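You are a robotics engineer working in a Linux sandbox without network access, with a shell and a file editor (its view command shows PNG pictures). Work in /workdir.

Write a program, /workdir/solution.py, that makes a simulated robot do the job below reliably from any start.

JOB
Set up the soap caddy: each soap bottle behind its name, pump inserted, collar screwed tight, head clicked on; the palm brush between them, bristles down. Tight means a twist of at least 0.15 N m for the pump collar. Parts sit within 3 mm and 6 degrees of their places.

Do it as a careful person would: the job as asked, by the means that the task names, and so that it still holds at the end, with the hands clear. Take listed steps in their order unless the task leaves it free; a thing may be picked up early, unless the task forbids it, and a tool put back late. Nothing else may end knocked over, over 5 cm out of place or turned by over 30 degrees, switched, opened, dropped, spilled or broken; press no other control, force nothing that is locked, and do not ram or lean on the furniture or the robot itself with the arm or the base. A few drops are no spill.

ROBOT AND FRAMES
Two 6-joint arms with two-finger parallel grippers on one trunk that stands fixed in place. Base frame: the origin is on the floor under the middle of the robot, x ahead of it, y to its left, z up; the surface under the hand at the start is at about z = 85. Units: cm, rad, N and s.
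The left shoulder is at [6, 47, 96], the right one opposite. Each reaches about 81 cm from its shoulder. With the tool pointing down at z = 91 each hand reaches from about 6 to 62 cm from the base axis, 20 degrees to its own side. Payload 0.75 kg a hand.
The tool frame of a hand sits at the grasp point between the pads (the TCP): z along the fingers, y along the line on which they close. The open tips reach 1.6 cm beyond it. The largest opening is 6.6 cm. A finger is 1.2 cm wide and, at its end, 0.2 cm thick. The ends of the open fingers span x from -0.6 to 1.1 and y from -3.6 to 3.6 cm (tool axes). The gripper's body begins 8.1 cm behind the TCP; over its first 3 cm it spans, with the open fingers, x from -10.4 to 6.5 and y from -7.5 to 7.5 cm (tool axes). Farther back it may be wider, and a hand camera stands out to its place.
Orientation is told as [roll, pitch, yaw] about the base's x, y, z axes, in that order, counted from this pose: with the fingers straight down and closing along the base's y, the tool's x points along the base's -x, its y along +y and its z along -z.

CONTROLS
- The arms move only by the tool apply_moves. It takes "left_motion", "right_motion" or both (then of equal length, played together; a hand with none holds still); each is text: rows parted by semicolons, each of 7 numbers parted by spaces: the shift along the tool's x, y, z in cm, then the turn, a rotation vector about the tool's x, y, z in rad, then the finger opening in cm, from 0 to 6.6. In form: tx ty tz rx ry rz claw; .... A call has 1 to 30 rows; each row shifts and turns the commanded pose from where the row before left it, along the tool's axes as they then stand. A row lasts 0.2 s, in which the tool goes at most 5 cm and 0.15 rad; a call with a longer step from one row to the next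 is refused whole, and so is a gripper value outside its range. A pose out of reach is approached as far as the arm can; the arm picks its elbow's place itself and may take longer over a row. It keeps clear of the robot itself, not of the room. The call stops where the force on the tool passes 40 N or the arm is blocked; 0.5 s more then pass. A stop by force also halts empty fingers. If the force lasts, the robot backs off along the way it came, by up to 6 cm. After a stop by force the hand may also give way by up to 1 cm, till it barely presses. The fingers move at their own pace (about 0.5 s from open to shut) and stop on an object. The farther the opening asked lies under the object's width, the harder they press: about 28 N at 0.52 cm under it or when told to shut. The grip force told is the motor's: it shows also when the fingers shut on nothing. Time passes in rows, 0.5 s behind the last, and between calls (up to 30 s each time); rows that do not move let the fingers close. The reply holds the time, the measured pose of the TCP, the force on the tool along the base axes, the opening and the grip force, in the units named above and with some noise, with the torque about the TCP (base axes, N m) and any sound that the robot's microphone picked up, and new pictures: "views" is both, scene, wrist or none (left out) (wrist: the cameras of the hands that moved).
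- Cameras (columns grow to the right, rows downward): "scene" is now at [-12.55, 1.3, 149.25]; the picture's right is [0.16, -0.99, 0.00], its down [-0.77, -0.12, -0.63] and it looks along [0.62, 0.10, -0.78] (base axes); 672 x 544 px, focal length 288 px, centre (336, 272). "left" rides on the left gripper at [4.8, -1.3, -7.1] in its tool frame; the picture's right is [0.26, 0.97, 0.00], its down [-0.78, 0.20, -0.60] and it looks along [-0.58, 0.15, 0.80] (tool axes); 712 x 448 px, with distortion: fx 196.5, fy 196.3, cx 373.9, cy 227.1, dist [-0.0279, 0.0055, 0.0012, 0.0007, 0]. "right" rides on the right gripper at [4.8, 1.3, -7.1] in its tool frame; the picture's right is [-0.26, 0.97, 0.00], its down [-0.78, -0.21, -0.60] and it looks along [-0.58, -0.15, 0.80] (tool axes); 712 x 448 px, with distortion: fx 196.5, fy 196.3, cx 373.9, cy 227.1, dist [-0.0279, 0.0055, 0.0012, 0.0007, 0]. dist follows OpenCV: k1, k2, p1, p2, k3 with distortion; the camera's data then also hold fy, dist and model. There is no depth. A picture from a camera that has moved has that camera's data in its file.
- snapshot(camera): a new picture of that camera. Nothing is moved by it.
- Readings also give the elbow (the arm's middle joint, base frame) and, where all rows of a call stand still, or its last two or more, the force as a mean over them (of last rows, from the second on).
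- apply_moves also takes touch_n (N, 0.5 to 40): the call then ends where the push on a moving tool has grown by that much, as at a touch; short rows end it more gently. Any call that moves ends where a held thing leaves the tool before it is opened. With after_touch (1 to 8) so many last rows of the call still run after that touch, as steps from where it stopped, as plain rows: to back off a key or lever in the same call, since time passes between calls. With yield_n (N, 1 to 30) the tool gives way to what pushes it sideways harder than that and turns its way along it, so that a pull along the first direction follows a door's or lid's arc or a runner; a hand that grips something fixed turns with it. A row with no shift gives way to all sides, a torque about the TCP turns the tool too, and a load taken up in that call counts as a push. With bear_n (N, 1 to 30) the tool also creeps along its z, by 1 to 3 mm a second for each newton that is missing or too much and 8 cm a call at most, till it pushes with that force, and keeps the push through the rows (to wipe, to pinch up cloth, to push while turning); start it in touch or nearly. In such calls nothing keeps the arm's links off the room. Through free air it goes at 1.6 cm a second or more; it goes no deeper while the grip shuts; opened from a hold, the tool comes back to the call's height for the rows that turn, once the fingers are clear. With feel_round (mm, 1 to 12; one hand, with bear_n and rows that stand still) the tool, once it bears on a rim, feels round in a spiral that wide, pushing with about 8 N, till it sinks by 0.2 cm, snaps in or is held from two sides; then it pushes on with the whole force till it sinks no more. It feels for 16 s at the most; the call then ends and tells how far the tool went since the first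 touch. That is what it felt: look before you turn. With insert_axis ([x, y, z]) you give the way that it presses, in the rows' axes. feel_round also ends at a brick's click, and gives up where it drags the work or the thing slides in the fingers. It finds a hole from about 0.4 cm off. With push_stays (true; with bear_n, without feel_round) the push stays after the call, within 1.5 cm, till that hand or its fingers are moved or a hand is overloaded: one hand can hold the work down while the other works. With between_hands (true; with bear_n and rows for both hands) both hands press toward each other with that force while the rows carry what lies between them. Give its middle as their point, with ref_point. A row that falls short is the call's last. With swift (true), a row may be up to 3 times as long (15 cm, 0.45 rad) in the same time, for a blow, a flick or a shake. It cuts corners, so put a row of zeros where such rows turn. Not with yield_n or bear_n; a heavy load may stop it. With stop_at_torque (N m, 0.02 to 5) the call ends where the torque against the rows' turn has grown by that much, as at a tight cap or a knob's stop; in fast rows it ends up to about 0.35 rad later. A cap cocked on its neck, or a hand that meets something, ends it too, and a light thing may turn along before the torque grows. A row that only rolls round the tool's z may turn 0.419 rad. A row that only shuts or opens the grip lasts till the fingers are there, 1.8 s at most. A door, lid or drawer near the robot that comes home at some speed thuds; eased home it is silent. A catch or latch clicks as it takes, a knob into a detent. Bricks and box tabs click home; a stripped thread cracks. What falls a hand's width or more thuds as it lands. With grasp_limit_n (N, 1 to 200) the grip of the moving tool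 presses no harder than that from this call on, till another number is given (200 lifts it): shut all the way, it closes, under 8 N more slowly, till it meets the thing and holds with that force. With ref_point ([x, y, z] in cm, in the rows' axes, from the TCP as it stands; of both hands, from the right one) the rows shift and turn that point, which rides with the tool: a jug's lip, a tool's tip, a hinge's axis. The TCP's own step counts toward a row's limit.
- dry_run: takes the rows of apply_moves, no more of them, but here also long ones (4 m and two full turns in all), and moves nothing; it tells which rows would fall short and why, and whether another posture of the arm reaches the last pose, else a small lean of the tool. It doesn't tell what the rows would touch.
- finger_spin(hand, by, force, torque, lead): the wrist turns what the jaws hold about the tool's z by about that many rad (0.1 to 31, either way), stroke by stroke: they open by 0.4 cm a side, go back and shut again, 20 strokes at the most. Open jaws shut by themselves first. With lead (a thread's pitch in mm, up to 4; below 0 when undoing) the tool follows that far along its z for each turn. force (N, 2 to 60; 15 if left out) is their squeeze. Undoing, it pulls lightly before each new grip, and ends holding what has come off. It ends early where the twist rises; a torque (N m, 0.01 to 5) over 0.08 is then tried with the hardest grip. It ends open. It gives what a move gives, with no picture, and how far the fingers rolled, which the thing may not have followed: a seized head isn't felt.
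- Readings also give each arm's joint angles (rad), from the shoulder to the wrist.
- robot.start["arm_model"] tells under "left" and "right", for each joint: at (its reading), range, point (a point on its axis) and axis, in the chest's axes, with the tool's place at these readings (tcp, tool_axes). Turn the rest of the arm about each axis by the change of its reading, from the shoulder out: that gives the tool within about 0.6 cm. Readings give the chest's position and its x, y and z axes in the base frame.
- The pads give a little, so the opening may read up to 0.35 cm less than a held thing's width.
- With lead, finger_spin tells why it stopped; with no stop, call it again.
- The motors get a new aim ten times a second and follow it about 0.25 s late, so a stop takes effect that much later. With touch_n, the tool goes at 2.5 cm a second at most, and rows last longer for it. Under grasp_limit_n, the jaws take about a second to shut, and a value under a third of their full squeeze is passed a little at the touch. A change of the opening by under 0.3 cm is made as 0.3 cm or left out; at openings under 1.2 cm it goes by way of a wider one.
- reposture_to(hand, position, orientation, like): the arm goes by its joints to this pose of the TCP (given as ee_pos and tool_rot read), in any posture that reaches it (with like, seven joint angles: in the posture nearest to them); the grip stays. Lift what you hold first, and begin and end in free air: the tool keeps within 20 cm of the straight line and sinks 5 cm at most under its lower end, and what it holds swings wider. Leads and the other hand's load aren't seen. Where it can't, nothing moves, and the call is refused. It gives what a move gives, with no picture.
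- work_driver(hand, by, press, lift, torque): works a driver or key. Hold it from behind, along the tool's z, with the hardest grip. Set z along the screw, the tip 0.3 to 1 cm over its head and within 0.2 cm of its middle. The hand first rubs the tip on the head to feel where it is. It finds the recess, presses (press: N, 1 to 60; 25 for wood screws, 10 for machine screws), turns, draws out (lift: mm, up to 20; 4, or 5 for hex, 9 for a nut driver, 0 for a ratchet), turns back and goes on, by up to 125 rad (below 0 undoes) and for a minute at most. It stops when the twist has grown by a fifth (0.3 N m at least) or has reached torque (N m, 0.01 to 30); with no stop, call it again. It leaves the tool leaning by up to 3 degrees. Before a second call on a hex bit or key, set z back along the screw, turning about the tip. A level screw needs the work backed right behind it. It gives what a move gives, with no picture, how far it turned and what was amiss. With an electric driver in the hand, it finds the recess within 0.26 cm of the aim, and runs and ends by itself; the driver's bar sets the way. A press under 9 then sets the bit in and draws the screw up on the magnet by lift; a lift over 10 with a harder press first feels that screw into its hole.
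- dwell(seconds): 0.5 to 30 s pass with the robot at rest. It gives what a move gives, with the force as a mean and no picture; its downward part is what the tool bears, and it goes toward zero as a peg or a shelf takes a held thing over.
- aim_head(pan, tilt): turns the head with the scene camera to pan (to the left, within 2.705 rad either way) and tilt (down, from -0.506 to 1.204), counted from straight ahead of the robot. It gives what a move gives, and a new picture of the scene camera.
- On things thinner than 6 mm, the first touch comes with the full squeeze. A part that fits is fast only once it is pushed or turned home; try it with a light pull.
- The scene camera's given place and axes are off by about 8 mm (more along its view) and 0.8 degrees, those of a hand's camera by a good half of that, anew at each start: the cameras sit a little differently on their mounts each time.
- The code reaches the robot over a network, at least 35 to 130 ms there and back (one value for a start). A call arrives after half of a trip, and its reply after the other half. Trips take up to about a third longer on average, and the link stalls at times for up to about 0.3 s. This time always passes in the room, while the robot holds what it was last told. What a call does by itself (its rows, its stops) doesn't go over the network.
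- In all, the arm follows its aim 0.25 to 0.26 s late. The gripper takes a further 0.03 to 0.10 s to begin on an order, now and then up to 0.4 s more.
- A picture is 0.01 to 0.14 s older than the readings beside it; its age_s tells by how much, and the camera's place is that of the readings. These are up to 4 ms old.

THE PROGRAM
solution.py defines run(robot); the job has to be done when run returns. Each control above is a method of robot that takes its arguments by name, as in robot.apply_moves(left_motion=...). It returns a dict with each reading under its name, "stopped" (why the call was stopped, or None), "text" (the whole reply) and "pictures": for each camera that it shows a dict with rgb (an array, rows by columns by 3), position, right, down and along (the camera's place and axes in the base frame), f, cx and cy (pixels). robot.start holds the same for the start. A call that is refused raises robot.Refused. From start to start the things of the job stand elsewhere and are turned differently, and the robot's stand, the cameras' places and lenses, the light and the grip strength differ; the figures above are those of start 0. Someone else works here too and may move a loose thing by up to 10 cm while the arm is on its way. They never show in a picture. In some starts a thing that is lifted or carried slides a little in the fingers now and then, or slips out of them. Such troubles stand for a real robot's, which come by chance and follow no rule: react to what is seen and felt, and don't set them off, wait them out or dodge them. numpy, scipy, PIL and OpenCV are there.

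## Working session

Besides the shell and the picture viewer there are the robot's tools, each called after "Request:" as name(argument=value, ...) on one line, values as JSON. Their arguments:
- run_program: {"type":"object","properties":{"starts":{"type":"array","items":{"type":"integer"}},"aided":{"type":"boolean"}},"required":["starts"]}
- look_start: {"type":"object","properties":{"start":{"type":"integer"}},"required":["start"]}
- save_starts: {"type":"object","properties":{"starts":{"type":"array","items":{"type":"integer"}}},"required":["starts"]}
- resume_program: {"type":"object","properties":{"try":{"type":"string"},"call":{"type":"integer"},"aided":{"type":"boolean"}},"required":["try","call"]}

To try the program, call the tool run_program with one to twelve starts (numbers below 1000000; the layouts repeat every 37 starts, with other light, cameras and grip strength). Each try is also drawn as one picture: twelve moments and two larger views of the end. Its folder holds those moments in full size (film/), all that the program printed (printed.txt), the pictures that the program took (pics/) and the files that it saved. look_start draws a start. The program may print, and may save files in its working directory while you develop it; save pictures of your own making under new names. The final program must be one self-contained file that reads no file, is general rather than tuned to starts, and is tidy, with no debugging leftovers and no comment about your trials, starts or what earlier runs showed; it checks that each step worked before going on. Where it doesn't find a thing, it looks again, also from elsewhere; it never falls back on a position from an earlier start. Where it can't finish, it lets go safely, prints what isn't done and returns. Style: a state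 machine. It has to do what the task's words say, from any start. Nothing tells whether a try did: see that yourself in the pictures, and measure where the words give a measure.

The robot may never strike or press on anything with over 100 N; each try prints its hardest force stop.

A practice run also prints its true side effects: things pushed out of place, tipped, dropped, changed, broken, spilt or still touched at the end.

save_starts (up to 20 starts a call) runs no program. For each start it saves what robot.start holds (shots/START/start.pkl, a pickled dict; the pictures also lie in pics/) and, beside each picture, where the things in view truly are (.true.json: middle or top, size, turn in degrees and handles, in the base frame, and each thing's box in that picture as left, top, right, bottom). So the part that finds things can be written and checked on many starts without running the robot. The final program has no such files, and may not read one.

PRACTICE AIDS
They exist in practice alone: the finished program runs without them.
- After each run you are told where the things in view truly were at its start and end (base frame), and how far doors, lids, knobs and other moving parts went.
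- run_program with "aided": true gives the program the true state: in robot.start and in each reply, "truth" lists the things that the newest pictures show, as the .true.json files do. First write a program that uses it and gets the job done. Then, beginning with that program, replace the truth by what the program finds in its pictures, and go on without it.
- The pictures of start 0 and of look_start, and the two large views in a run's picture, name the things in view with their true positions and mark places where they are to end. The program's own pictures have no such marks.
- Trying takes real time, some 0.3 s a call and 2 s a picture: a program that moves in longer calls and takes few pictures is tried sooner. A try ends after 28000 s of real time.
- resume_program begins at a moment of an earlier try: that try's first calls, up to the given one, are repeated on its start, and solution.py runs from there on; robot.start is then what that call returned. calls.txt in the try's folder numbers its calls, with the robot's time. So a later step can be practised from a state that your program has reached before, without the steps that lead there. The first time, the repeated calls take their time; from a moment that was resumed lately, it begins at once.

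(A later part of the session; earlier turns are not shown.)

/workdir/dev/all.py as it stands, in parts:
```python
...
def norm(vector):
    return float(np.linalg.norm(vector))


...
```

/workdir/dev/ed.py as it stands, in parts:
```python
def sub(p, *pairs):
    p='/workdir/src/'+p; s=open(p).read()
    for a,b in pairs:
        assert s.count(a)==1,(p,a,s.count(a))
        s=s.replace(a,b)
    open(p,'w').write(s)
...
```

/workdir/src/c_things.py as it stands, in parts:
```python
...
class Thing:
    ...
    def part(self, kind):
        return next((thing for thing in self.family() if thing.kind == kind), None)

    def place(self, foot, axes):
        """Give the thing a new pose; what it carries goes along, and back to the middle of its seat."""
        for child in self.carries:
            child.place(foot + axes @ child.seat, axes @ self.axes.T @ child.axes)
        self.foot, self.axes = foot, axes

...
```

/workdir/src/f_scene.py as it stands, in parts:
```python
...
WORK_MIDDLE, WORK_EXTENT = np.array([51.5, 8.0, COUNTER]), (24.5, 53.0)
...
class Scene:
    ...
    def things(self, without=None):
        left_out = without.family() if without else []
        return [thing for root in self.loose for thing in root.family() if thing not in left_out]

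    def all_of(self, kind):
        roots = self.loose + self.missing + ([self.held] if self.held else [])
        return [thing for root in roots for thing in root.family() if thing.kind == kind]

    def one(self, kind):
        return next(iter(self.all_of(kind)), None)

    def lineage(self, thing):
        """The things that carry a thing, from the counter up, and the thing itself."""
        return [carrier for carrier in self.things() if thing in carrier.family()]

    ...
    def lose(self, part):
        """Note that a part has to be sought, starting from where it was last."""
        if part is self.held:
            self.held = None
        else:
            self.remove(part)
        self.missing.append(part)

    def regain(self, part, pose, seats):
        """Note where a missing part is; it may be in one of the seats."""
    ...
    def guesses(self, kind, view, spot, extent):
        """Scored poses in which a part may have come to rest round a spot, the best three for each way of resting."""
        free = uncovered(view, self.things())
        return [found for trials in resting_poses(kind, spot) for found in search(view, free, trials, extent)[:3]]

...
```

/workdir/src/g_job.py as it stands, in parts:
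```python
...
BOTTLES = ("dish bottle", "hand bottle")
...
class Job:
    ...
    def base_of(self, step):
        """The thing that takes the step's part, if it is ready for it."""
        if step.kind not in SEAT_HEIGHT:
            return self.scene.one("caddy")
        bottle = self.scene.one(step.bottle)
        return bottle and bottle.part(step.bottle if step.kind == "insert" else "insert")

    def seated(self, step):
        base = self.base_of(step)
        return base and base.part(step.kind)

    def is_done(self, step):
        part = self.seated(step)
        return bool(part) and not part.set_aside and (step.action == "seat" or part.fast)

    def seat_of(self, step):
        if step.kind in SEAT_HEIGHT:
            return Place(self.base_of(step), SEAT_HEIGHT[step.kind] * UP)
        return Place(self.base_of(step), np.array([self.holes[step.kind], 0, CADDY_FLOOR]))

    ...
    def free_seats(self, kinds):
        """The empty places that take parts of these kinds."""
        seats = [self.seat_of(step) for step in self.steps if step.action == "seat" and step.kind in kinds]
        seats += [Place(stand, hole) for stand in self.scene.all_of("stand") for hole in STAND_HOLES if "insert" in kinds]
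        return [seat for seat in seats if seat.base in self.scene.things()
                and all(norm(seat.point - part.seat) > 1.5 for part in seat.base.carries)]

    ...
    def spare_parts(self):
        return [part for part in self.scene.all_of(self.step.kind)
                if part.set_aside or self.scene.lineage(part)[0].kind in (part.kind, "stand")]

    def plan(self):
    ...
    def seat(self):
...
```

```bash
cd /workdir && sed -n 351,700p src/g_job.py
```

```text
    def set_aside(self, part):
        """Plan to put a part on a free spot, or a bottle into the other hole, from where the step can be done."""
        obstacles, best = self.scene.things(part), (np.inf, None, None)
        picks = plan_picks(self.arms, part, GRIPS[part.kind], obstacles, self.rise_of(part))
        places = self.free_seats(BOTTLES) if part.kind in BOTTLES and part.kind != self.step.kind else []
        places += [Place(None, spot) for spot in self.scene.free_spots(self.overview, 4.5, WITHIN_REACH)[:20]]
        for place in places:
            moved = Thing(part.kind, place.foot())
            if part.kind == self.step.kind:
                onward = self.way_to_seat(moved, obstacles, 3.0)
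            else:
                onward = plan_twist(self.arms, moved, collar_on(moved), obstacles + [moved])
            if onward.cost < best[0]:
                way = plan_transfer(picks, moved, obstacles, DEPTH[part.kind] + 1.5 if place.base else 2.0)
                best = min(best, (way.cost + onward.cost, way, place), key=lambda entry: entry[0])
            if best[0] < 6:
                break
        if best[1] is None:
            raise Setback(f"no hand can bring the {part.kind} to where it is needed")
        return self.begin(part, *best[1:])

    def turn_over(self, part):
        """Plan to stand a fallen part on a free spot; or else to lay it on its side there, or to bring it there as it lies."""
        near = WITHIN_REACH + [0, 0.4 * part.foot[1]]
        spots, others = self.scene.free_spots(self.overview, 5.0 + part.shape.height / 4, near)[:7], self.scene.things(part)
        stages = [STANDING] * (part.kind != "insert") + [LYING] * (part.tilt() > 2.3) + [[None]]
        for obstacles in (others, [thing for thing in others if thing.shape.height > 2.5]):
            picks = plan_picks(self.arms, part, part.entry_in(GRIPS), obstacles, 3.0)
            for tips in stages:
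                options = []
                for spot, tip in product(spots, tips):
                    attitude = (lambda hold: part.axes) if tip is None else partial(Hold.tipped, angle=tip)
                    way = plan_transfer(picks, Thing(part.kind, spot), others, 2.0, lambda hold: hold.laid(attitude(hold), part.shape))
                    if way.cost < 14:
                        options.append((way.cost + 3 * (tip or 0), way, Place(None, spot, attitude(way.spun_hold()))))
                if options:
                    return self.begin(part, *min(options, key=lambda option: option[0])[1:])
        raise Setback(f"no hand can take the {part.kind} as it lies")

    # States: seeking a part

    def seek(self):
        """Look for a missing part from above: where it was last, where the head's camera hints at it, then all over."""
        part, searched = self.scene.missing[0], []
        seats, hints = self.free_seats([part.kind]), self.scene.guesses(part.kind, self.overview, WORK_MIDDLE, WORK_EXTENT)
        hints = [pose.middle() for _, pose in sorted(hints, key=lambda hint: -hint[0])[:3]]
        for spot in [part.middle(), *hints, *(seat.foot() for seat in seats), *product((38, 58), (0, 20, -20, 40), [0])]:
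            spot = np.r_[spot[:2], COUNTER]
            if any(norm(spot - other) < 5 for other in searched):
                continue
            searched.append(spot)
            score, pose = self.look_down(part, spot, 12.0, COUNTER + 18, seats)
            if score > HOPEFUL:
                score, pose = self.look_down(part, np.r_[pose.middle()[:2], COUNTER], 2.5, COUNTER + 10 + 0.6 * part.shape.height, seats)
                if score > CONVINCING:
                    self.scene.regain(part, pose, seats)
                    return State.CHOOSE
        self.scene.missing.remove(part)
        self.setbacks[self.step] += 2
        raise Setback(f"no {part.kind} is in sight")

    def look_down(self, part, spot, extent, floor, seats):
        """Look at the counter round a spot from several sides. Returns the part's likeliest pose, and how likely it is."""
        marks, views = spot + circle(1, 0.7 * extent + part.shape.height / 3, np.arange(12.0)), []
        for arm in sorted(self.arms, key=lambda arm: norm(arm.shoulder - spot)):
            postures, _ = lookouts(arm, marks, self.scene.things(), floor, self.setbacks[self.step])
            if len(postures) and len(views) < 3:
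                self.park(arm.partner)
                for posture in spread_out(arm, postures, spot, 4):
                    with suppress(Setback):
                        self.go(arm, posture)
                        views.append(arm.look())
        return self.scene.identify(part, views, spot, extent, seats) if len(views) > 1 else (0.0, part)

    # States: moving a part

    def pick(self):
        if not self.grasp(self.part):
            return State.CHOOSE
        self.take_up(self.way.arm, self.part)
        return State.CARRY

    def grasp(self, part):
        """Close the fingers on a part. Returns False if it has moved so far that a new plan is needed."""
        arm, way, grip = self.way.arm, self.way, self.way.hold.grip
        planned_point, planned_axes = way.tool_on(part)
        self.park(arm.partner)
        arm.opening = grip.opening
        views = self.watch(arm, part, *way.tool_on(part, 5.0))
        for back in (BACK_OFF, 3.0):
            if not views:
                self.lose_sight_of(part)
            point, axes = way.tool_on(part)
            if norm(point - planned_point) > 2.5 or norm(turn_vector(axes @ planned_axes.T)) > 0.35:
                return False
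            if back == BACK_OFF:
                self.go(arm, arm.postures(*way.tool_on(part, back)))
            else:
                arm.follow(arm.line(*way.tool_on(part, back), step=1.5))
                views = views if self.scene.locate(part, views + [arm.look()]) else None
        if not views:
            self.lose_sight_of(part)
        if norm(way.tool_on(part)[0] - point) > 1.0:
            self.back_away(arm, way.away)
            return False
        point, axes = way.tool_on(part)
        arm.follow(arm.line(point, axes), rest=1)
        arm.settle(point, axes, 0.18, 0.2, 3)
        arm.grip(0)
        if abs(arm.gap - grip.width) > 0.6 or arm.gap < SHUT:
            raise Setback(f"the fingers did not close on the {part.kind}")
        return True

    def lose_sight_of(self, part):
        if self.scene.lineage(part)[0].kind != "caddy":
            self.scene.lose(part)
        raise Setback(f"the {part.kind} is not where it was seen")

    def take_up(self, arm, part):
        """Note how the fingers hold the part, and lift it clear."""
        view, rise, grip = arm.look(), self.rise_of(part), self.way.hold.grip
        point, axes = arm.pose()
        centred = part.moved(axes[:, 1] * ((point - part.on_axis(grip.height)) @ axes[:, 1] + grip.pad[1]))
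        _, pose = fit(centred, [view], self.scene.others(part), (0.04, 0.06, 0.04, 0.01, 0.01, 0.05), axes, grip.height)
        part.place(pose.foot, pose.axes)
        self.scene.remove(part)
        self.scene.held, self.hold = part, Hold(grip, part.local(point), part.axes.T @ axes)
        self.likeness = traced(part, view)
        arm.follow(arm.line(point + rise * UP, axes))

    def carry(self):
        arm, part, depth = self.way.arm, self.part, self.entry_depth()
        way = plan_approach(arm, self.goal(), self.final_hold(), self.scene.things(), depth + 1.5, False)
        if np.isinf(way.cost) or not self.likeness:
            return self.put_down()
        self.way = way
        if self.place.base:
            point, axes = way.tool_on(self.goal())
            if not self.watch(arm, self.place.base, point + (depth + 2.0) * UP, axes):
                raise Setback(f"the seat of the {part.kind} is not where it was seen")
            if norm(way.tool_on(self.goal())[0] - point) > 2.0:
                return State.CARRY
        return State.SEAT

    def put_down(self):
        """Choose a free spot for the part in the hand."""
        arm, part = self.way.arm, self.part
        spots = self.scene.free_spots(self.overview, part.shape.radius + 2.0, WITHIN_REACH + [0, 12 * arm.side])[:20]
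        for most, tip, spot in product((5, 14), STANDING * (part.kind != "insert") + LYING, spots):
            self.place = Place(None, spot, self.hold.tipped(tip))
            way = plan_approach(arm, self.goal(), self.final_hold(), self.scene.things(), self.entry_depth() + 2.0, False)
            if way.cost < most + 9 * (tip == 0):
                self.way = way
                return State.SEAT
        raise Setback(f"there is no place for the {part.kind}")

    def seat(self):
        arm, part, base, depth = self.way.arm, self.part, self.place.base, self.entry_depth()
        slack = {"head": 1.15, "collar": 1.3}.get(part.kind, 0.8) if base else 1.5 + depth
        nudges = [np.zeros(3)] * 2 + [0.12 * (1 + k // 4) * circle(0, 1, np.array([2.4 * k]))[0] for k in range(5)]
        point, axes = self.way.tool_on(self.goal())
        self.go(arm, arm.postures(point + (depth + 2.0) * UP, axes))
        for nudge in nudges:
            view = self.look(arm)
            if base:
                self.scene.refine(base, view)
            point, axes = self.way._replace(hold=self.final_hold()).tool_on(self.goal())
            point = point + nudge
            over = point + (min(depth, 2.8 if part.kind == "collar" else depth) + 0.6) * UP
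            arm.follow(arm.line(point + (depth + 0.8) * UP, axes), rest=1)
            arm.follow(arm.line(over, axes), rest=1)
            arm.settle(over, axes, 0.07 if part.kind in ("collar", "head") else 0.13, 0.35, 6)
            arm.heard = ""
            if self.lower(arm, point, axes) < slack:
                part.fast = bool(base) and part.kind == "head" and self.press(arm)
                return State.LET_GO
            arm.relax()
            arm.follow(arm.line(point + (depth + 1.5) * UP, axes))
        if not base:
            raise Setback(f"the {part.kind} cannot be put down")
        self.setbacks[self.step] += 1
        return self.put_down()

    def let_go(self):
        arm, part, (base, point, attitude) = self.way.arm, self.part, self.place
        arm.relax()
        part.place(*self.hold.thing_at(*arm.pose()))
        arm.grip(self.hold.grip.opening)
        part.set_aside = part.kind != self.step.kind
        if not base and (part.fallen or attitude[2, 2] < 1 or not self.likeness):
            self.setbacks[self.step] += 1
            self.scene.lose(part)
            self.back_away(arm, self.way.away, BACK_OFF)
            return State.SURVEY
        self.scene.held = None
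        if base:
            base.take(part, point)
        else:
            part.straighten(point)
            self.scene.loose.append(part)
        share, rise = self.inspect(arm, part)
        if base and (share < 0.2 or rise > 1.3):
            self.scene.lose(part)
            raise Setback(f"the {part.kind} does not sit in its place")
        return State.SURVEY

    def inspect(self, arm, part):
        """Draw the hand back from a part. Returns how well the part shows, and how far it stands above its place."""
        self.back_away(arm, self.way.away, 3.0)
        view, others = arm.look(), self.scene.others(part)
        share, pose = max((fit(part.moved(rise * UP), [view], others, (0.15, 0.15, 0.2, 0.02, 0.02, 0.05)) for rise in (0, 0.6, 1.5)),
                          key=lambda result: result[0] - 0.1 * abs(result[1].foot[2] - part.foot[2]))
        self.back_away(arm, self.way.away, BACK_OFF - 3.0)
        return share, pose.foot[2] - part.foot[2]

    # States: making parts fast

    def brace(self):
        if np.isinf(self.twist.cost):
            raise Setback("the hands cannot both reach the bottle")
        bottle, way = self.scene.one(self.step.bottle), self.twist.brace
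        arm, turner = way.arm, self.twist.turner
        planned = bottle.middle()
        arm.opening, turner.arm.opening = OPEN, COLLAR_GRIP.opening
        self.go(arm, arm.postures(*way.tool_on(Thing(bottle.kind, bottle.foot), 7.0)))
        if not self.scene.locate(bottle, [arm.look()]):
            raise Setback("the bottle is not where it was seen")
        if norm(bottle.middle() - planned) > 2.0:
            return State.SURVEY
        point, axes = way.tool_on(Thing(bottle.kind, bottle.foot))
        arm.follow(arm.line(point, axes), rest=1)
        arm.settle(point, axes, 0.15, 0.3, 3)
        arm.grip(0)
        if abs(arm.gap - BRACE_GRIP.width) > 0.6:
            raise Setback("the fingers did not close on the bottle")
        arm.follow(arm.joints[None], rest=1, push=6.0)
        self.go(turner.arm, turner.arm.postures(*turner.tool_on(collar_on(bottle), 6.0)))
        view = turner.arm.look()
        for thing in (bottle, bottle.part("insert")):
            self.scene.refine(thing, view)
        return State.SCREW

    def take_collar(self, way, collar):
        """Close the fingers on a collar, higher up if they catch the bottle, and lower if they miss."""
        for _ in range(3):
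            way.arm.settle(*way.tool_on(collar), 0.2, 0.2, 3)
            way.arm.grip(0)
            excess = way.arm.gap - COLLAR_GRIP.width
            if abs(excess) < 0.4:
                return
            way.arm.grip(COLLAR_GRIP.opening)
            collar.place(collar.foot + 0.3 * np.sign(excess) * UP, collar.axes)
        raise Setback("the fingers did not close on the collar")

    def screw(self):
        _, brace, turner, last_spin = self.twist
        arm, bottle, collar = turner.arm, self.scene.one(self.step.bottle), self.seated(self.step)
        home = collar_on(bottle, 0.5)
        spins, pitch = np.linspace(turner.spin, last_spin, int((turner.spin - last_spin) / 0.07) + 2, retstep=True)
        arm.follow(arm.line(*turner.tool_on(home)), rest=1)
        most = max(collar.turned, THREAD_TURN) + 1.5 * np.pi
        while not collar.fast and collar.turned < most:
            self.take_collar(turner, home)
            stroke, done = arm.solve(*turner.hold.spun(spins).tool_on(home), arm.joints), 1
            arm.anchor()
            while done < len(stroke) and not collar.fast:
                rows = stroke[done:done + max(3, int((collar.turned - 0.93 * THREAD_TURN) / pitch))]
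                arm.follow(rows, rest=2, touching=True, push=4.0)
                done, collar.turned = done + len(rows), collar.turned - len(rows) * pitch
                collar.fast = (arm.torque[2] - brace.arm.torque[2]) / 2 > TWIST_WANTED
            arm.relax()
            arm.grip(COLLAR_GRIP.opening)
            if not collar.fast:
                arm.follow(stroke[-2::-1][len(stroke) % 2::2], rest=1)
        self.back_away(arm, -arm.pose()[1][:, 2])
        self.park(arm)
        brace.arm.relax()
        brace.arm.grip(OPEN)
        self.back_away(brace.arm, brace.away, 7.0)
        if not collar.fast:
            raise Setback("the collar does not get tight")
        bottle.part("insert").take(collar, (SEAT_HEIGHT["collar"] - THREAD_TRAVEL) * UP)
        return State.SURVEY

    def click(self):
        """Take hold of a head that sits on its stem without having clicked, and press it home."""
        head, grip, (insert, seat, _) = self.seated(self.step), GRIPS["head"][0], self.seat_of(self.step)
        insert.take(head, seat + CLICK_TRAVEL * UP)
        self.way = min((plan_approach(arm, head, grip.hold(lean), self.scene.things(head), 1.0, True)
                        for arm, lean in product(self.arms, LEANS[:5])), key=lambda way: way.cost)
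        if np.isinf(self.way.cost):
            raise Setback("no hand can reach the head")
        if not self.grasp(head):
            return State.CHOOSE
        arm = self.way.arm
        arm.heard = ""
        head.fast = self.press(arm)
        arm.relax()
        arm.grip(grip.opening)
        insert.take(head, seat)
        share, rise = self.inspect(arm, head)
        head.fast = head.fast or (share > GOOD_SHARE and rise < CLICK_TRAVEL / 2)
        if not head.fast:
            raise Setback("the head does not click on")
        return State.SURVEY

    # States: ending

    def free_hand(self, arm):
        if arm.opening == 0 and not len(self.load_of(arm)):
            arm.relax()
            arm.grip(min(OPEN, arm.gap + 2.5))
            self.back_away(arm, -arm.pose()[1][:, 2], 5.0)

    def recover(self):
        """Free the hands, but keep hold of a part that is being carried."""
        if self.scene.held and self.way.arm.gap < SHUT:
            self.part.place(*self.hold.thing_at(*self.way.arm.pose()))
            self.scene.lose(self.part)
        for arm in self.arms:
            self.free_hand(arm)
        return State.SURVEY if self.steps else State.FIND_CADDY

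    def finish(self):
        """Set down what is still held, clear the hands, and tell what is left undone."""
        with suppress(Setback, self.robot.Refused):
            if self.scene.held:
                self.put_down()
                self.seat()
                self.let_go()
        for arm in self.arms:
            with suppress(Setback, self.robot.Refused):
                self.free_hand(arm)
                self.park(arm)
        for step in self.steps or ["set up the caddy"]:
            if not self.steps or not self.is_done(step):
                print(f"Not done: {step}")
        return State.DONE


def run(robot):
    Job(robot).run()
```

```bash
cd /workdir && cat dev/ed.py dev/build.sh dev/res.sh && ls dev && cat dev/off.py && cat dev/w1.py
```

```text
def sub(p, *pairs):
    p='/workdir/src/'+p; s=open(p).read()
    for a,b in pairs:
        assert s.count(a)==1,(p,a,s.count(a))
        s=s.replace(a,b)
    open(p,'w').write(s)
def cut(p,a,b,new=''):
    p='/workdir/src/'+p; s=open(p).read(); i=s.index(a); j=s.index(b,i) if b else len(s); open(p,'w').write(s[:i]+new+s[j:])
#!/bin/bash
# build.sh [python lines appended]   |  build.sh final
cd /workdir; cat src/*.py dev/devlib.py dev/harness.py > dev/all.py
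if [ "$1" = final ]; then cat src/*.py > solution.py; else (cat dev/all.py; for a in "$@"; do echo "$a"; done) > solution.py; fi
python3 -m py_compile solution.py
#!/bin/bash
# res.sh run call STATE [python lines]
cd /workdir; d=$(ls -d runs/$1); f=$(ls $d/job_$2.$3.pkl) || exit 1; echo /workdir/$f > dev/resume.txt; shift 3
bash dev/build.sh "RESUMING = True" "$@"; echo $d
all.py
build.sh
cam.py
devlib.py
drops.py
e1.py
e10.py
e11.py
e2.py
e3.py
e4.py
e5.py
e6.py
e7.py
e8.py
e9.py
ed.py
g.png
g2.png
grid.py
harness.py
holds
kin.py
lay.py
lib0.py
m1.png
mont.py
off.py
oldall.py
reach.py
res.sh
resume.txt
t1.py
t10.py
t11.py
t12.py
t13.py
t14.py
t15.py
t16.py
t17.py
t18.py
t19.py
t2.py
t20.py
t21.py
t22.py
t23.py
t3.py
t4.py
t5.py
t6.py
t7.py
t8.py
t9.py
tab.py
u1.py
u10.py
u11.py
u12.py
u13.py
u14.py
u15.py
u16.py
u2.py
u3.py
u4.py
u5.py
u6.py
u7.py
u8.py
u9.py
v1.py
v2.py
v3.py
v4.py
v4.txt
vis.py
w1.py
w2.py
w3.py
w4.py
w5.pkl
w5.py
w6.py
w7.py
w8.py
w9.py
import sys, glob; sys.path.insert(0, '/workdir/dev')
from all import *
import all as A
class Run:
    def __init__(s, name, start='*'):
        s.dir = glob.glob(f'/workdir/runs/{int(name):03d}_start{start}')[0]; s.rec = load_rec(s.dir); s.first = 0
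        js = sorted(glob.glob(s.dir + '/job_*.pkl'), key=os.path.getmtime); s.jobs = [(int(os.path.basename(j)[4:].split('.')[0]), j) for j in js]
        s.by = {e[0]: e for e in s.rec}
    def job(s, n, state=''):
        return undump([j for k, j in s.jobs if k <= n and state in j][-1])[0]
    def reply(s, n): return rec_reply(s.by[n])
    def view(s, job, n):
        rep = s.reply(n); cam = list(rep['pictures'])[0]
        if cam == 'scene':
            v = View(rep['pictures']['scene']); v.position, v.axes = job.head_camera or (v.position, v.axes); return v
        for a in job.arms: a.read(rep)
        return job.arms[cam == 'right'].view_in(rep)
    def looks(s, a=0, b=10**9): return [e[0] for e in s.rec if e[3]['pictures'] and a <= e[0] <= b and e[0]]
def overlay(v, things, scale=1.0, gam=.7, mask=True):
    im = (255 * (v.rgb / 255.) ** gam).astype(np.uint8)[..., ::-1].copy()
    if mask: im[v.free < .5] = im[v.free < .5] * .6 + [50, 0, 0]
    im = cv2.resize(im, None, fx=scale, fy=scale, interpolation=cv2.INTER_CUBIC if scale > 1 else cv2.INTER_AREA)
    for t in things:
        p = t.outline(v, [o for o in things if o is not t])[0]
        if not len(p): continue
        p = p[v.sees(p)] if len(p) else p
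        if not len(p): continue
        for a, b in (v.project(p) + .5) * scale - .5: cv2.circle(im, (int(a * 16), int(b * 16)), 12, (0, 0, 255), -1, cv2.LINE_AA, 4)
    return im
def trace(r, j, name, a, b, ref=np.zeros(3)):
    arm = j.arms[name == 'right']
    for n in range(a, b + 1):
        if n not in r.by or name + '_ee_pos' not in r.by[n][3]: continue
        e = r.by[n]; arm.read(e[3]); p, ax = arm.pose()
        print(n, (p - ref).round(2), 'gap', arm.gap, 'F', arm.force.round(1), 'T', arm.torque, 'q', arm.joints.round(2), 'rows', len(e[2].get(name + '_motion', '').split(';')) * (name + '_motion' in e[2]), e[3].get('heard', ''), list(e[3]['pictures']))

Thing.fallen = False
from off import *
r=Run(27,18); j=r.job(121,'CHOOSE'); j.step=next(j.open_steps()); print(j.step)
b=j.scene.one('dish bottle'); obs=j.scene.things(b)
collar = Thing("collar", j.seat_of(j.step) - THREAD_TRAVEL * UP)
print(plan_twist(j.arms,b,collar,j.scene.things()).cost)
picks=plan_picks(j.arms,b,GRIPS[b.kind],obs,j.rise_of(b))
print([(round(c,1),p().arm.name[0],round(p().cost,1)) for c,p in picks])
for spot in j.scene.free_spots(j.overview,6.5,WITHIN_REACH)[:14]:
    moved=Thing(b.kind,spot); c=Thing("collar", spot + (SEAT_HEIGHT["insert"] + SEAT_HEIGHT["collar"] - THREAD_TRAVEL) * UP)
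    print(spot, plan_twist(j.arms,moved,c,obs+[moved]).cost, plan_transfer(picks,moved,obs,2.0).cost)
for t in j.scene.things(): print(t.kind,t.foot.round(1))
cv2.imwrite('g.png',overlay(j.overview,j.scene.things(),1.5))
```

```bash
cd /workdir && cat dev/harness.py dev/devlib.py && cat > /tmp/e.py <<'EOF'
import sys; sys.path.insert(0,'/workdir/dev')
from ed import *
sub('g_job.py',
('''        base = self.base_of(step)
        return base and base.part(step.kind)
''','''        """The part that sits in the step's seat, if there is one."""
        base, point, _ = self.seat_of(step)
        return base and base.part_at(point)
'''),
('''        return bool(part) and not part.set_aside and (step.action == "seat" or part.fast)''',
 '''        return bool(part) and part.kind == step.kind and (step.action == "seat" or part.fast)'''),
('''        return [seat for seat in seats if seat.base in self.scene.things()
                and all(norm(seat.point - part.seat) > 1.5 for part in seat.base.carries)]''',
 '''        return [seat for seat in seats if seat.base in self.scene.things() and not seat.base.part_at(seat.point)]'''),
('''        return [part for part in self.scene.all_of(self.step.kind)
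                if part.set_aside or self.scene.lineage(part)[0].kind in (part.kind, "stand")]
''','''        in_use = [self.seated(step) for step in self.steps if self.is_done(step)]
        return [part for part in self.scene.all_of(self.step.kind) if part not in in_use]
'''),
('''        seats, hints = self.free_seats([part.kind]), self.scene.guesses(part.kind, self.overview, WORK_MIDDLE, WORK_EXTENT)
''','''        seats = self.free_seats(BOTTLES if part.kind in BOTTLES else [part.kind])
        hints = self.scene.guesses(part.kind, self.overview, WORK_MIDDLE, WORK_EXTENT)
'''),
('''        part.set_aside = part.kind != self.step.kind
        if not base and''','''        if not base and'''),
('''        self.scene.held = None
        if base:
''','''        self.scene.held, part.set_aside = None, part.kind != self.step.kind
        if base:
'''),
)
sub('c_things.py',
('''    def place(self, foot, axes):
''','''    def part_at(self, seat):
        return next((part for part in self.carries if norm(part.seat - seat) < 1.5), None)

    def place(self, foot, axes):
'''))
sub('f_scene.py',
('''        self.missing.append(part)
''','''        self.missing.append(part)
        part.set_aside = False
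'''))
EOF
python3 /tmp/e.py && bash dev/build.sh "STOP = lambda job, st: sum(job.setbacks.values()) >= 12"
```

```text
# ---- development harness
import io, os, traceback, zlib
class _P(pickle.Pickler):
    def persistent_id(s, o):
        if isinstance(o, Rec): return ('robot',)
        if isinstance(o, Shape): return ('shape', next(k for k, v in SHAPES.items() if v is o))
        if isinstance(o, type) and globals().get(o.__name__) is o and o.__module__ == View.__module__: return ('class', o.__name__)
class _U(pickle.Unpickler):
    def persistent_load(s, k):
        return s.robot if k[0] == 'robot' else SHAPES[k[1]] if k[0] == 'shape' else globals()[k[1]]
def _vget(s):
    d = {k: v for k, v in s.__dict__.items() if k not in ('colour', 'channels', 'rgb', 'free')}
    d['_png'] = cv2.imencode('.jpg', s.rgb, [1, 97])[1]; d['_free'] = cv2.imencode('.png', np.uint8(s.free))[1]; return d
def _vset(s, d):
    s.rgb = cv2.imdecode(d.pop('_png'), 1); s.free = np.float32(cv2.imdecode(d.pop('_free'), 0)); s.__dict__.update(d)
    s.colour = cv2.GaussianBlur(s.rgb.astype(np.float32), (0, 0), 0.7); s.channels = {}
View.__getstate__, View.__setstate__ = _vget, _vset
Arm.__getstate__ = lambda s: {k: v for k, v in s.__dict__.items() if k != 'reply'}
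def dump(o, path):
    with open(path, 'wb') as f: _P(f).dump(o)
def undump(path, robot=None):
    u = _U(open(path, 'rb')); u.robot = robot; return u.load()
def true_foot(t):
    k = KINDS[t['name']]; c = np.array(t['centre'], float)
    if k == 'head': a = np.radians(t['yaw'] - 90); c = c - 1.2 * np.array([np.cos(a), np.sin(a), 0])
    return np.r_[c[:2], t['foot_top_z'][0]]
def versus(rep, th):
    ts = [t for t in rep.get('truth') or [] if KINDS.get(t['name']) == th.kind]
    if not ts: return ''
    t = min(ts, key=lambda t: norm(true_foot(t) - th.foot)); e = np.r_[(th.middle() - true_foot(t))[:2], th.foot[2] - true_foot(t)[2]] * 10
    if norm(e) > 130: return f'{th.kind}:?'
    yaw = ''
    if th.kind in ('caddy', 'stand', 'head'):
        p = 360 if th.kind == 'head' else 180
        yaw = ' y%.0f' % ((np.degrees(np.arctan2(th.axes[1, 0], th.axes[0, 0])) - t['yaw'] + (90 if th.kind == 'head' else 0) + p / 2) % p - p / 2)
    return f"{th.kind}:{e[0]:.1f},{e[1]:.1f},{e[2]:.1f}{yaw}" + (f" t{t.get('tilt')}" if (t.get('tilt') or 0) > 1.5 else '')
def spy(owner, name, after):
    old = getattr(owner, name) if isinstance(owner, type) else owner[name]
    def new(*a, **k):
        r = old(*a, **k); after(r, *a, **k); return r
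    setattr(owner, name, new) if isinstance(owner, type) else owner.__setitem__(name, new)
R = None
def say(*a): log(f'  [{R.n if R else 0}]', *a)
def install(robot):
    global R
    R = robot
    spy(Scene, 'locate', lambda r, s, th, views: say('locate', r, len(views), *[versus(R.seen, t) for t in s.lineage(th)]))
    spy(Scene, 'refine', lambda r, s, th, v: say('refine', versus(R.seen, th)))
    spy(Scene, 'take_stock', lambda r, s, v: say('stock', *[versus(R.seen, t) for t in s.things()]))
    spy(Job, 'check_hold', lambda r, j, a, v: say('hold', a.gap, bool(j.likeness), versus(R.seen, j.scene.held), 'tilt %.1f' % np.degrees(j.scene.held.tilt())))
    spy(Job, 'lower', lambda r, j, a, p, ax: say('lower', round(r, 2), 'xy', (a.pose()[0] - p)[:2], 'F', a.force))
    spy(Job, 'press', lambda r, j, a: say('press', r, 'F', a.force))
    spy(Arm, 'follow', lambda r, a, path, rest=0, touching=False, push=0: push and say('follow', a.name, a.pose()[0].round(2), 'yaw %.0f' % np.degrees(np.arctan2(*a.pose()[1][1::-1, 1])), a.gap, 'F', a.force, 'T', a.torque, a.partner.torque, a.heard))
    spy(Job, 'inspect', lambda r, j, a, p: say('inspect', np.round(r, 2), versus(R.seen, p)))
    spy(Arm, 'grip', lambda r, a, o: say('grip', a.name, o, a.gap))
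    spy(globals(), 'name_evidence', lambda r, *a: say('names', round(r, 3)))
    if VERBOSE: spy(globals(), 'fit', lambda r, th, views, *a, **k: say('   fit', round(r[0], 2), len(views), versus(R.seen, r[1])))
VERBOSE = True
def run(robot):
    robot = Rec(robot); install(robot)
    resume = open('/workdir/dev/resume.txt').read().split() if RESUMING else None
    if resume:
        job, first = undump(resume[0], robot); robot.n = int(os.path.basename(resume[0]).split('_')[1].split('.')[0])
        for a in job.arms: a.read(robot.start)
        first = State[resume[1] if len(resume) > 1 else first]
    else:
        job, first = Job(robot), None
    t0 = time.process_time()
    for st in State:
        name = st.name.lower()
        if hasattr(Job, name):
            def wrapped(self, old=getattr(Job, name), st=st):
                log(f'[{robot.n}] {st.name} {self.step or ""} t={robot.last.get("clock")} cpu={time.process_time() - t0:.0f}')
                if st.name not in ('PLAN',): dump((self, st.name), f'job_{robot.n}.{st.name}.pkl')
                if STOP(self, st): return State.DONE
                try: return old(self)
                except (Setback, robot.Refused) as e:
                    log('  SETBACK', e, [f'{f.name}:{f.lineno}' for f in traceback.extract_tb(e.__traceback__)][1:]); raise
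            setattr(Job, name, wrapped)
    try: job.run(first) if first else job.run()
    except Exception: log(traceback.format_exc()); print(traceback.format_exc()[-700:])
    log(f'end [{robot.n}] t={robot.last.get("clock")} cpu={time.process_time() - t0:.0f}')
RESUMING = False
STOP = lambda job, st: False


import pickle, time
np.set_printoptions(precision=3, suppress=True, linewidth=170)
def log(*a): print(*a, file=open('log.txt', 'a'))
class Rec:
    def __init__(s, robot):
        s._r = robot; s.start = robot.start; s.Refused = robot.Refused; s.n = 0; s.last = s.seen = robot.start; s.f = open('rec.pkl', 'wb'); s.dump('start', {}, robot.start)
    def dump(s, name, kw, rep):
        r = dict(rep); r['pictures'] = {c: {k: v for k, v in p.items() if k != 'rgb'} for c, p in (rep.get('pictures') or {}).items()}
        pickle.dump((s.n, name, kw, r), s.f); s.f.flush()
    def __getattr__(s, name):
        def call(**kw):
            rep = getattr(s._r, name)(**kw); s.n += 1; s.dump(name, kw, rep); s.last = rep
            if rep.get('pictures'): s.seen = rep
            return rep
        return call
def things(rep, name):
    return sorted([t for t in rep['truth'] if name in t['name']], key=lambda t: -t['centre'][1])
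def save_state(arms, extra=None, name='state.pkl'):
    pickle.dump(([{k: v for k, v in a.__dict__.items() if k not in ('robot', 'reply')} for a in arms], extra), open(name, 'wb'))
def load_state(robot, path):
    st, extra = pickle.load(open(path, 'rb')); arms = []
    for d in st:
        a = Arm.__new__(Arm); a.__dict__.update(d); a.robot = robot; arms.append(a)
        if robot: a.read(robot.start)
    return arms, extra
def load_rec(run):
    import glob, os
    out = []; f = open(run + '/rec.pkl', 'rb')
    try:
        while True: out.append(pickle.load(f))
    except EOFError: pass
    files = {c: sorted(glob.glob(f'{run}/pics/*_{c}.png'), key=lambda p: int(os.path.basename(p).split('_')[0])) for c in ('left', 'right', 'scene')}
    used = dict.fromkeys(files, 0)
    for n, name, kw, rep in out:
        for c, p in rep['pictures'].items():
            p['file'] = files[c][used[c]] if used[c] < len(files[c]) else None; used[c] += 1
    return out
def rec_reply(entry):
    n, name, kw, rep = entry; rep = dict(rep)
    rep['pictures'] = {c: dict(p, rgb=cv2.imread(p['file'])[..., ::-1].copy()) for c, p in rep['pictures'].items()}
    return rep
def tr(t): return {k: v for k, v in t.items() if k not in ('box', 'name')}
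def state(a, tag=''):
    p, ax = a.pose()
    log(f'[{a.robot.n}] {tag:10s}', a.name[0], p.round(2), 'gap', a.gap, 'gf', a.reply[a.name + '_finger_force'], 'F', a.force, 'T', a.reply[a.name + '_ft_torque'], (a.reply['stopped'] or '')[:70], a.reply.get('sound', '') or '')
def truth(robot, *names):
    rep = robot.snapshot(camera='scene')
    for n in names:
        for t in things(rep, n): log('   ', t['name'], t['centre'], 'yaw', t.get('yaw'), 'tilt', t.get('tilt'), t['foot_top_z'], {k: v for k, v in t.items() if k not in ('name', 'centre', 'yaw', 'tilt', 'foot_top_z', 'size', 'box')} or '')
    return rep
def hole(caddy, k): return np.r_[caddy[:2] + 7.5 * k * np.array([np.cos(caddy[2]), np.sin(caddy[2])]), 85.4]
def brief(robot, near, *names):
    rep = robot.snapshot(camera='scene'); out = ''
    for n in names:
        ts = things(rep, n)
        if not ts: out += f' | {n} unseen'; continue
        t = min(ts, key=lambda t: norm(np.array(t['centre'][:2]) - near[:2])); out += f" | {n} {t['centre']} y{t.get('yaw'):.0f} t{t.get('tilt')} {t['foot_top_z']}"
    log('     ', out); return rep
KINDS = {'soap caddy': 'caddy', 'pump stand': 'stand', 'dish soap bottle': 'dish bottle', 'hand soap bottle': 'hand bottle', 'pump insert': 'insert', 'pump collar': 'collar', 'pump head': 'head', 'palm brush': 'brush', 'scrubbing brush': 'scrubber'}
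def true_things(ts):
    out = []
    for t in ts:
        if t['name'] in KINDS:
            k = KINDS[t['name']]; yaw = np.radians(t['yaw'] - (90 if k == 'head' else 0)); ax = about_z(yaw)
            out.append(Thing(k, np.r_[t['centre'][:2], t['foot_top_z'][0]] - (1.2 * ax[:, 0] if k == 'head' else 0), ax))
    return out
def closeup(v, thing, others=(), size=300, span=None, gam=.7, centre=None):
    """upright virtual view of a thing with its outline"""
    c = thing.on_axis(thing.shape.height / 2) if centre is None else centre; span = span or max(thing.shape.height / 2, thing.shape.radius) * 1.25
    z = unit(c - v.position); x = unit(cross(z, UP)); y = cross(z, x); U, V = np.meshgrid(np.linspace(-span, span, size), np.linspace(-span, span, size))
    px = v.project(c + U[..., None] * x + V[..., None] * y).astype(np.float32)
    im = (255 * (cv2.remap(v.rgb, px[..., 0], px[..., 1], cv2.INTER_CUBIC) / 255.) ** gam).astype(np.uint8)[..., ::-1].copy()
    p = thing.outline(v, others)[0]; p = p[v.sees(p)]; d = p - v.position; d = d * (norm(c - v.position) / (d @ z))[:, None]
    for a, b in zip(d @ x, d @ y): cv2.circle(im, (int(((a + span) / 2 / span * (size - 1)) * 16), int(((b + span) / 2 / span * (size - 1)) * 16)), 12, (0, 0, 255), -1, cv2.LINE_AA, 4)
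    return im
def sheet(ims, cols, name='/workdir/dev/g.png'):
    ims = list(ims) + [0 * ims[0]] * (-len(ims) % cols)
    cv2.imwrite(name, np.vstack([np.hstack(ims[k:k + cols]) for k in range(0, len(ims), cols)]))

class Still:
    def __init__(s, start): s.start = start
def old_arms(run='/workdir/runs/009_start1'):
    st, caddy = pickle.load(open(run + '/state.pkl', 'rb')); start = rec_reply(load_rec(run)[0]); arms = []
    for d in st:
        a = Arm(Still(start), d['name']); a.errors = d['errors']; a.given_mount = d['given_mount']; arms.append(a)
    return arms, caddy
```

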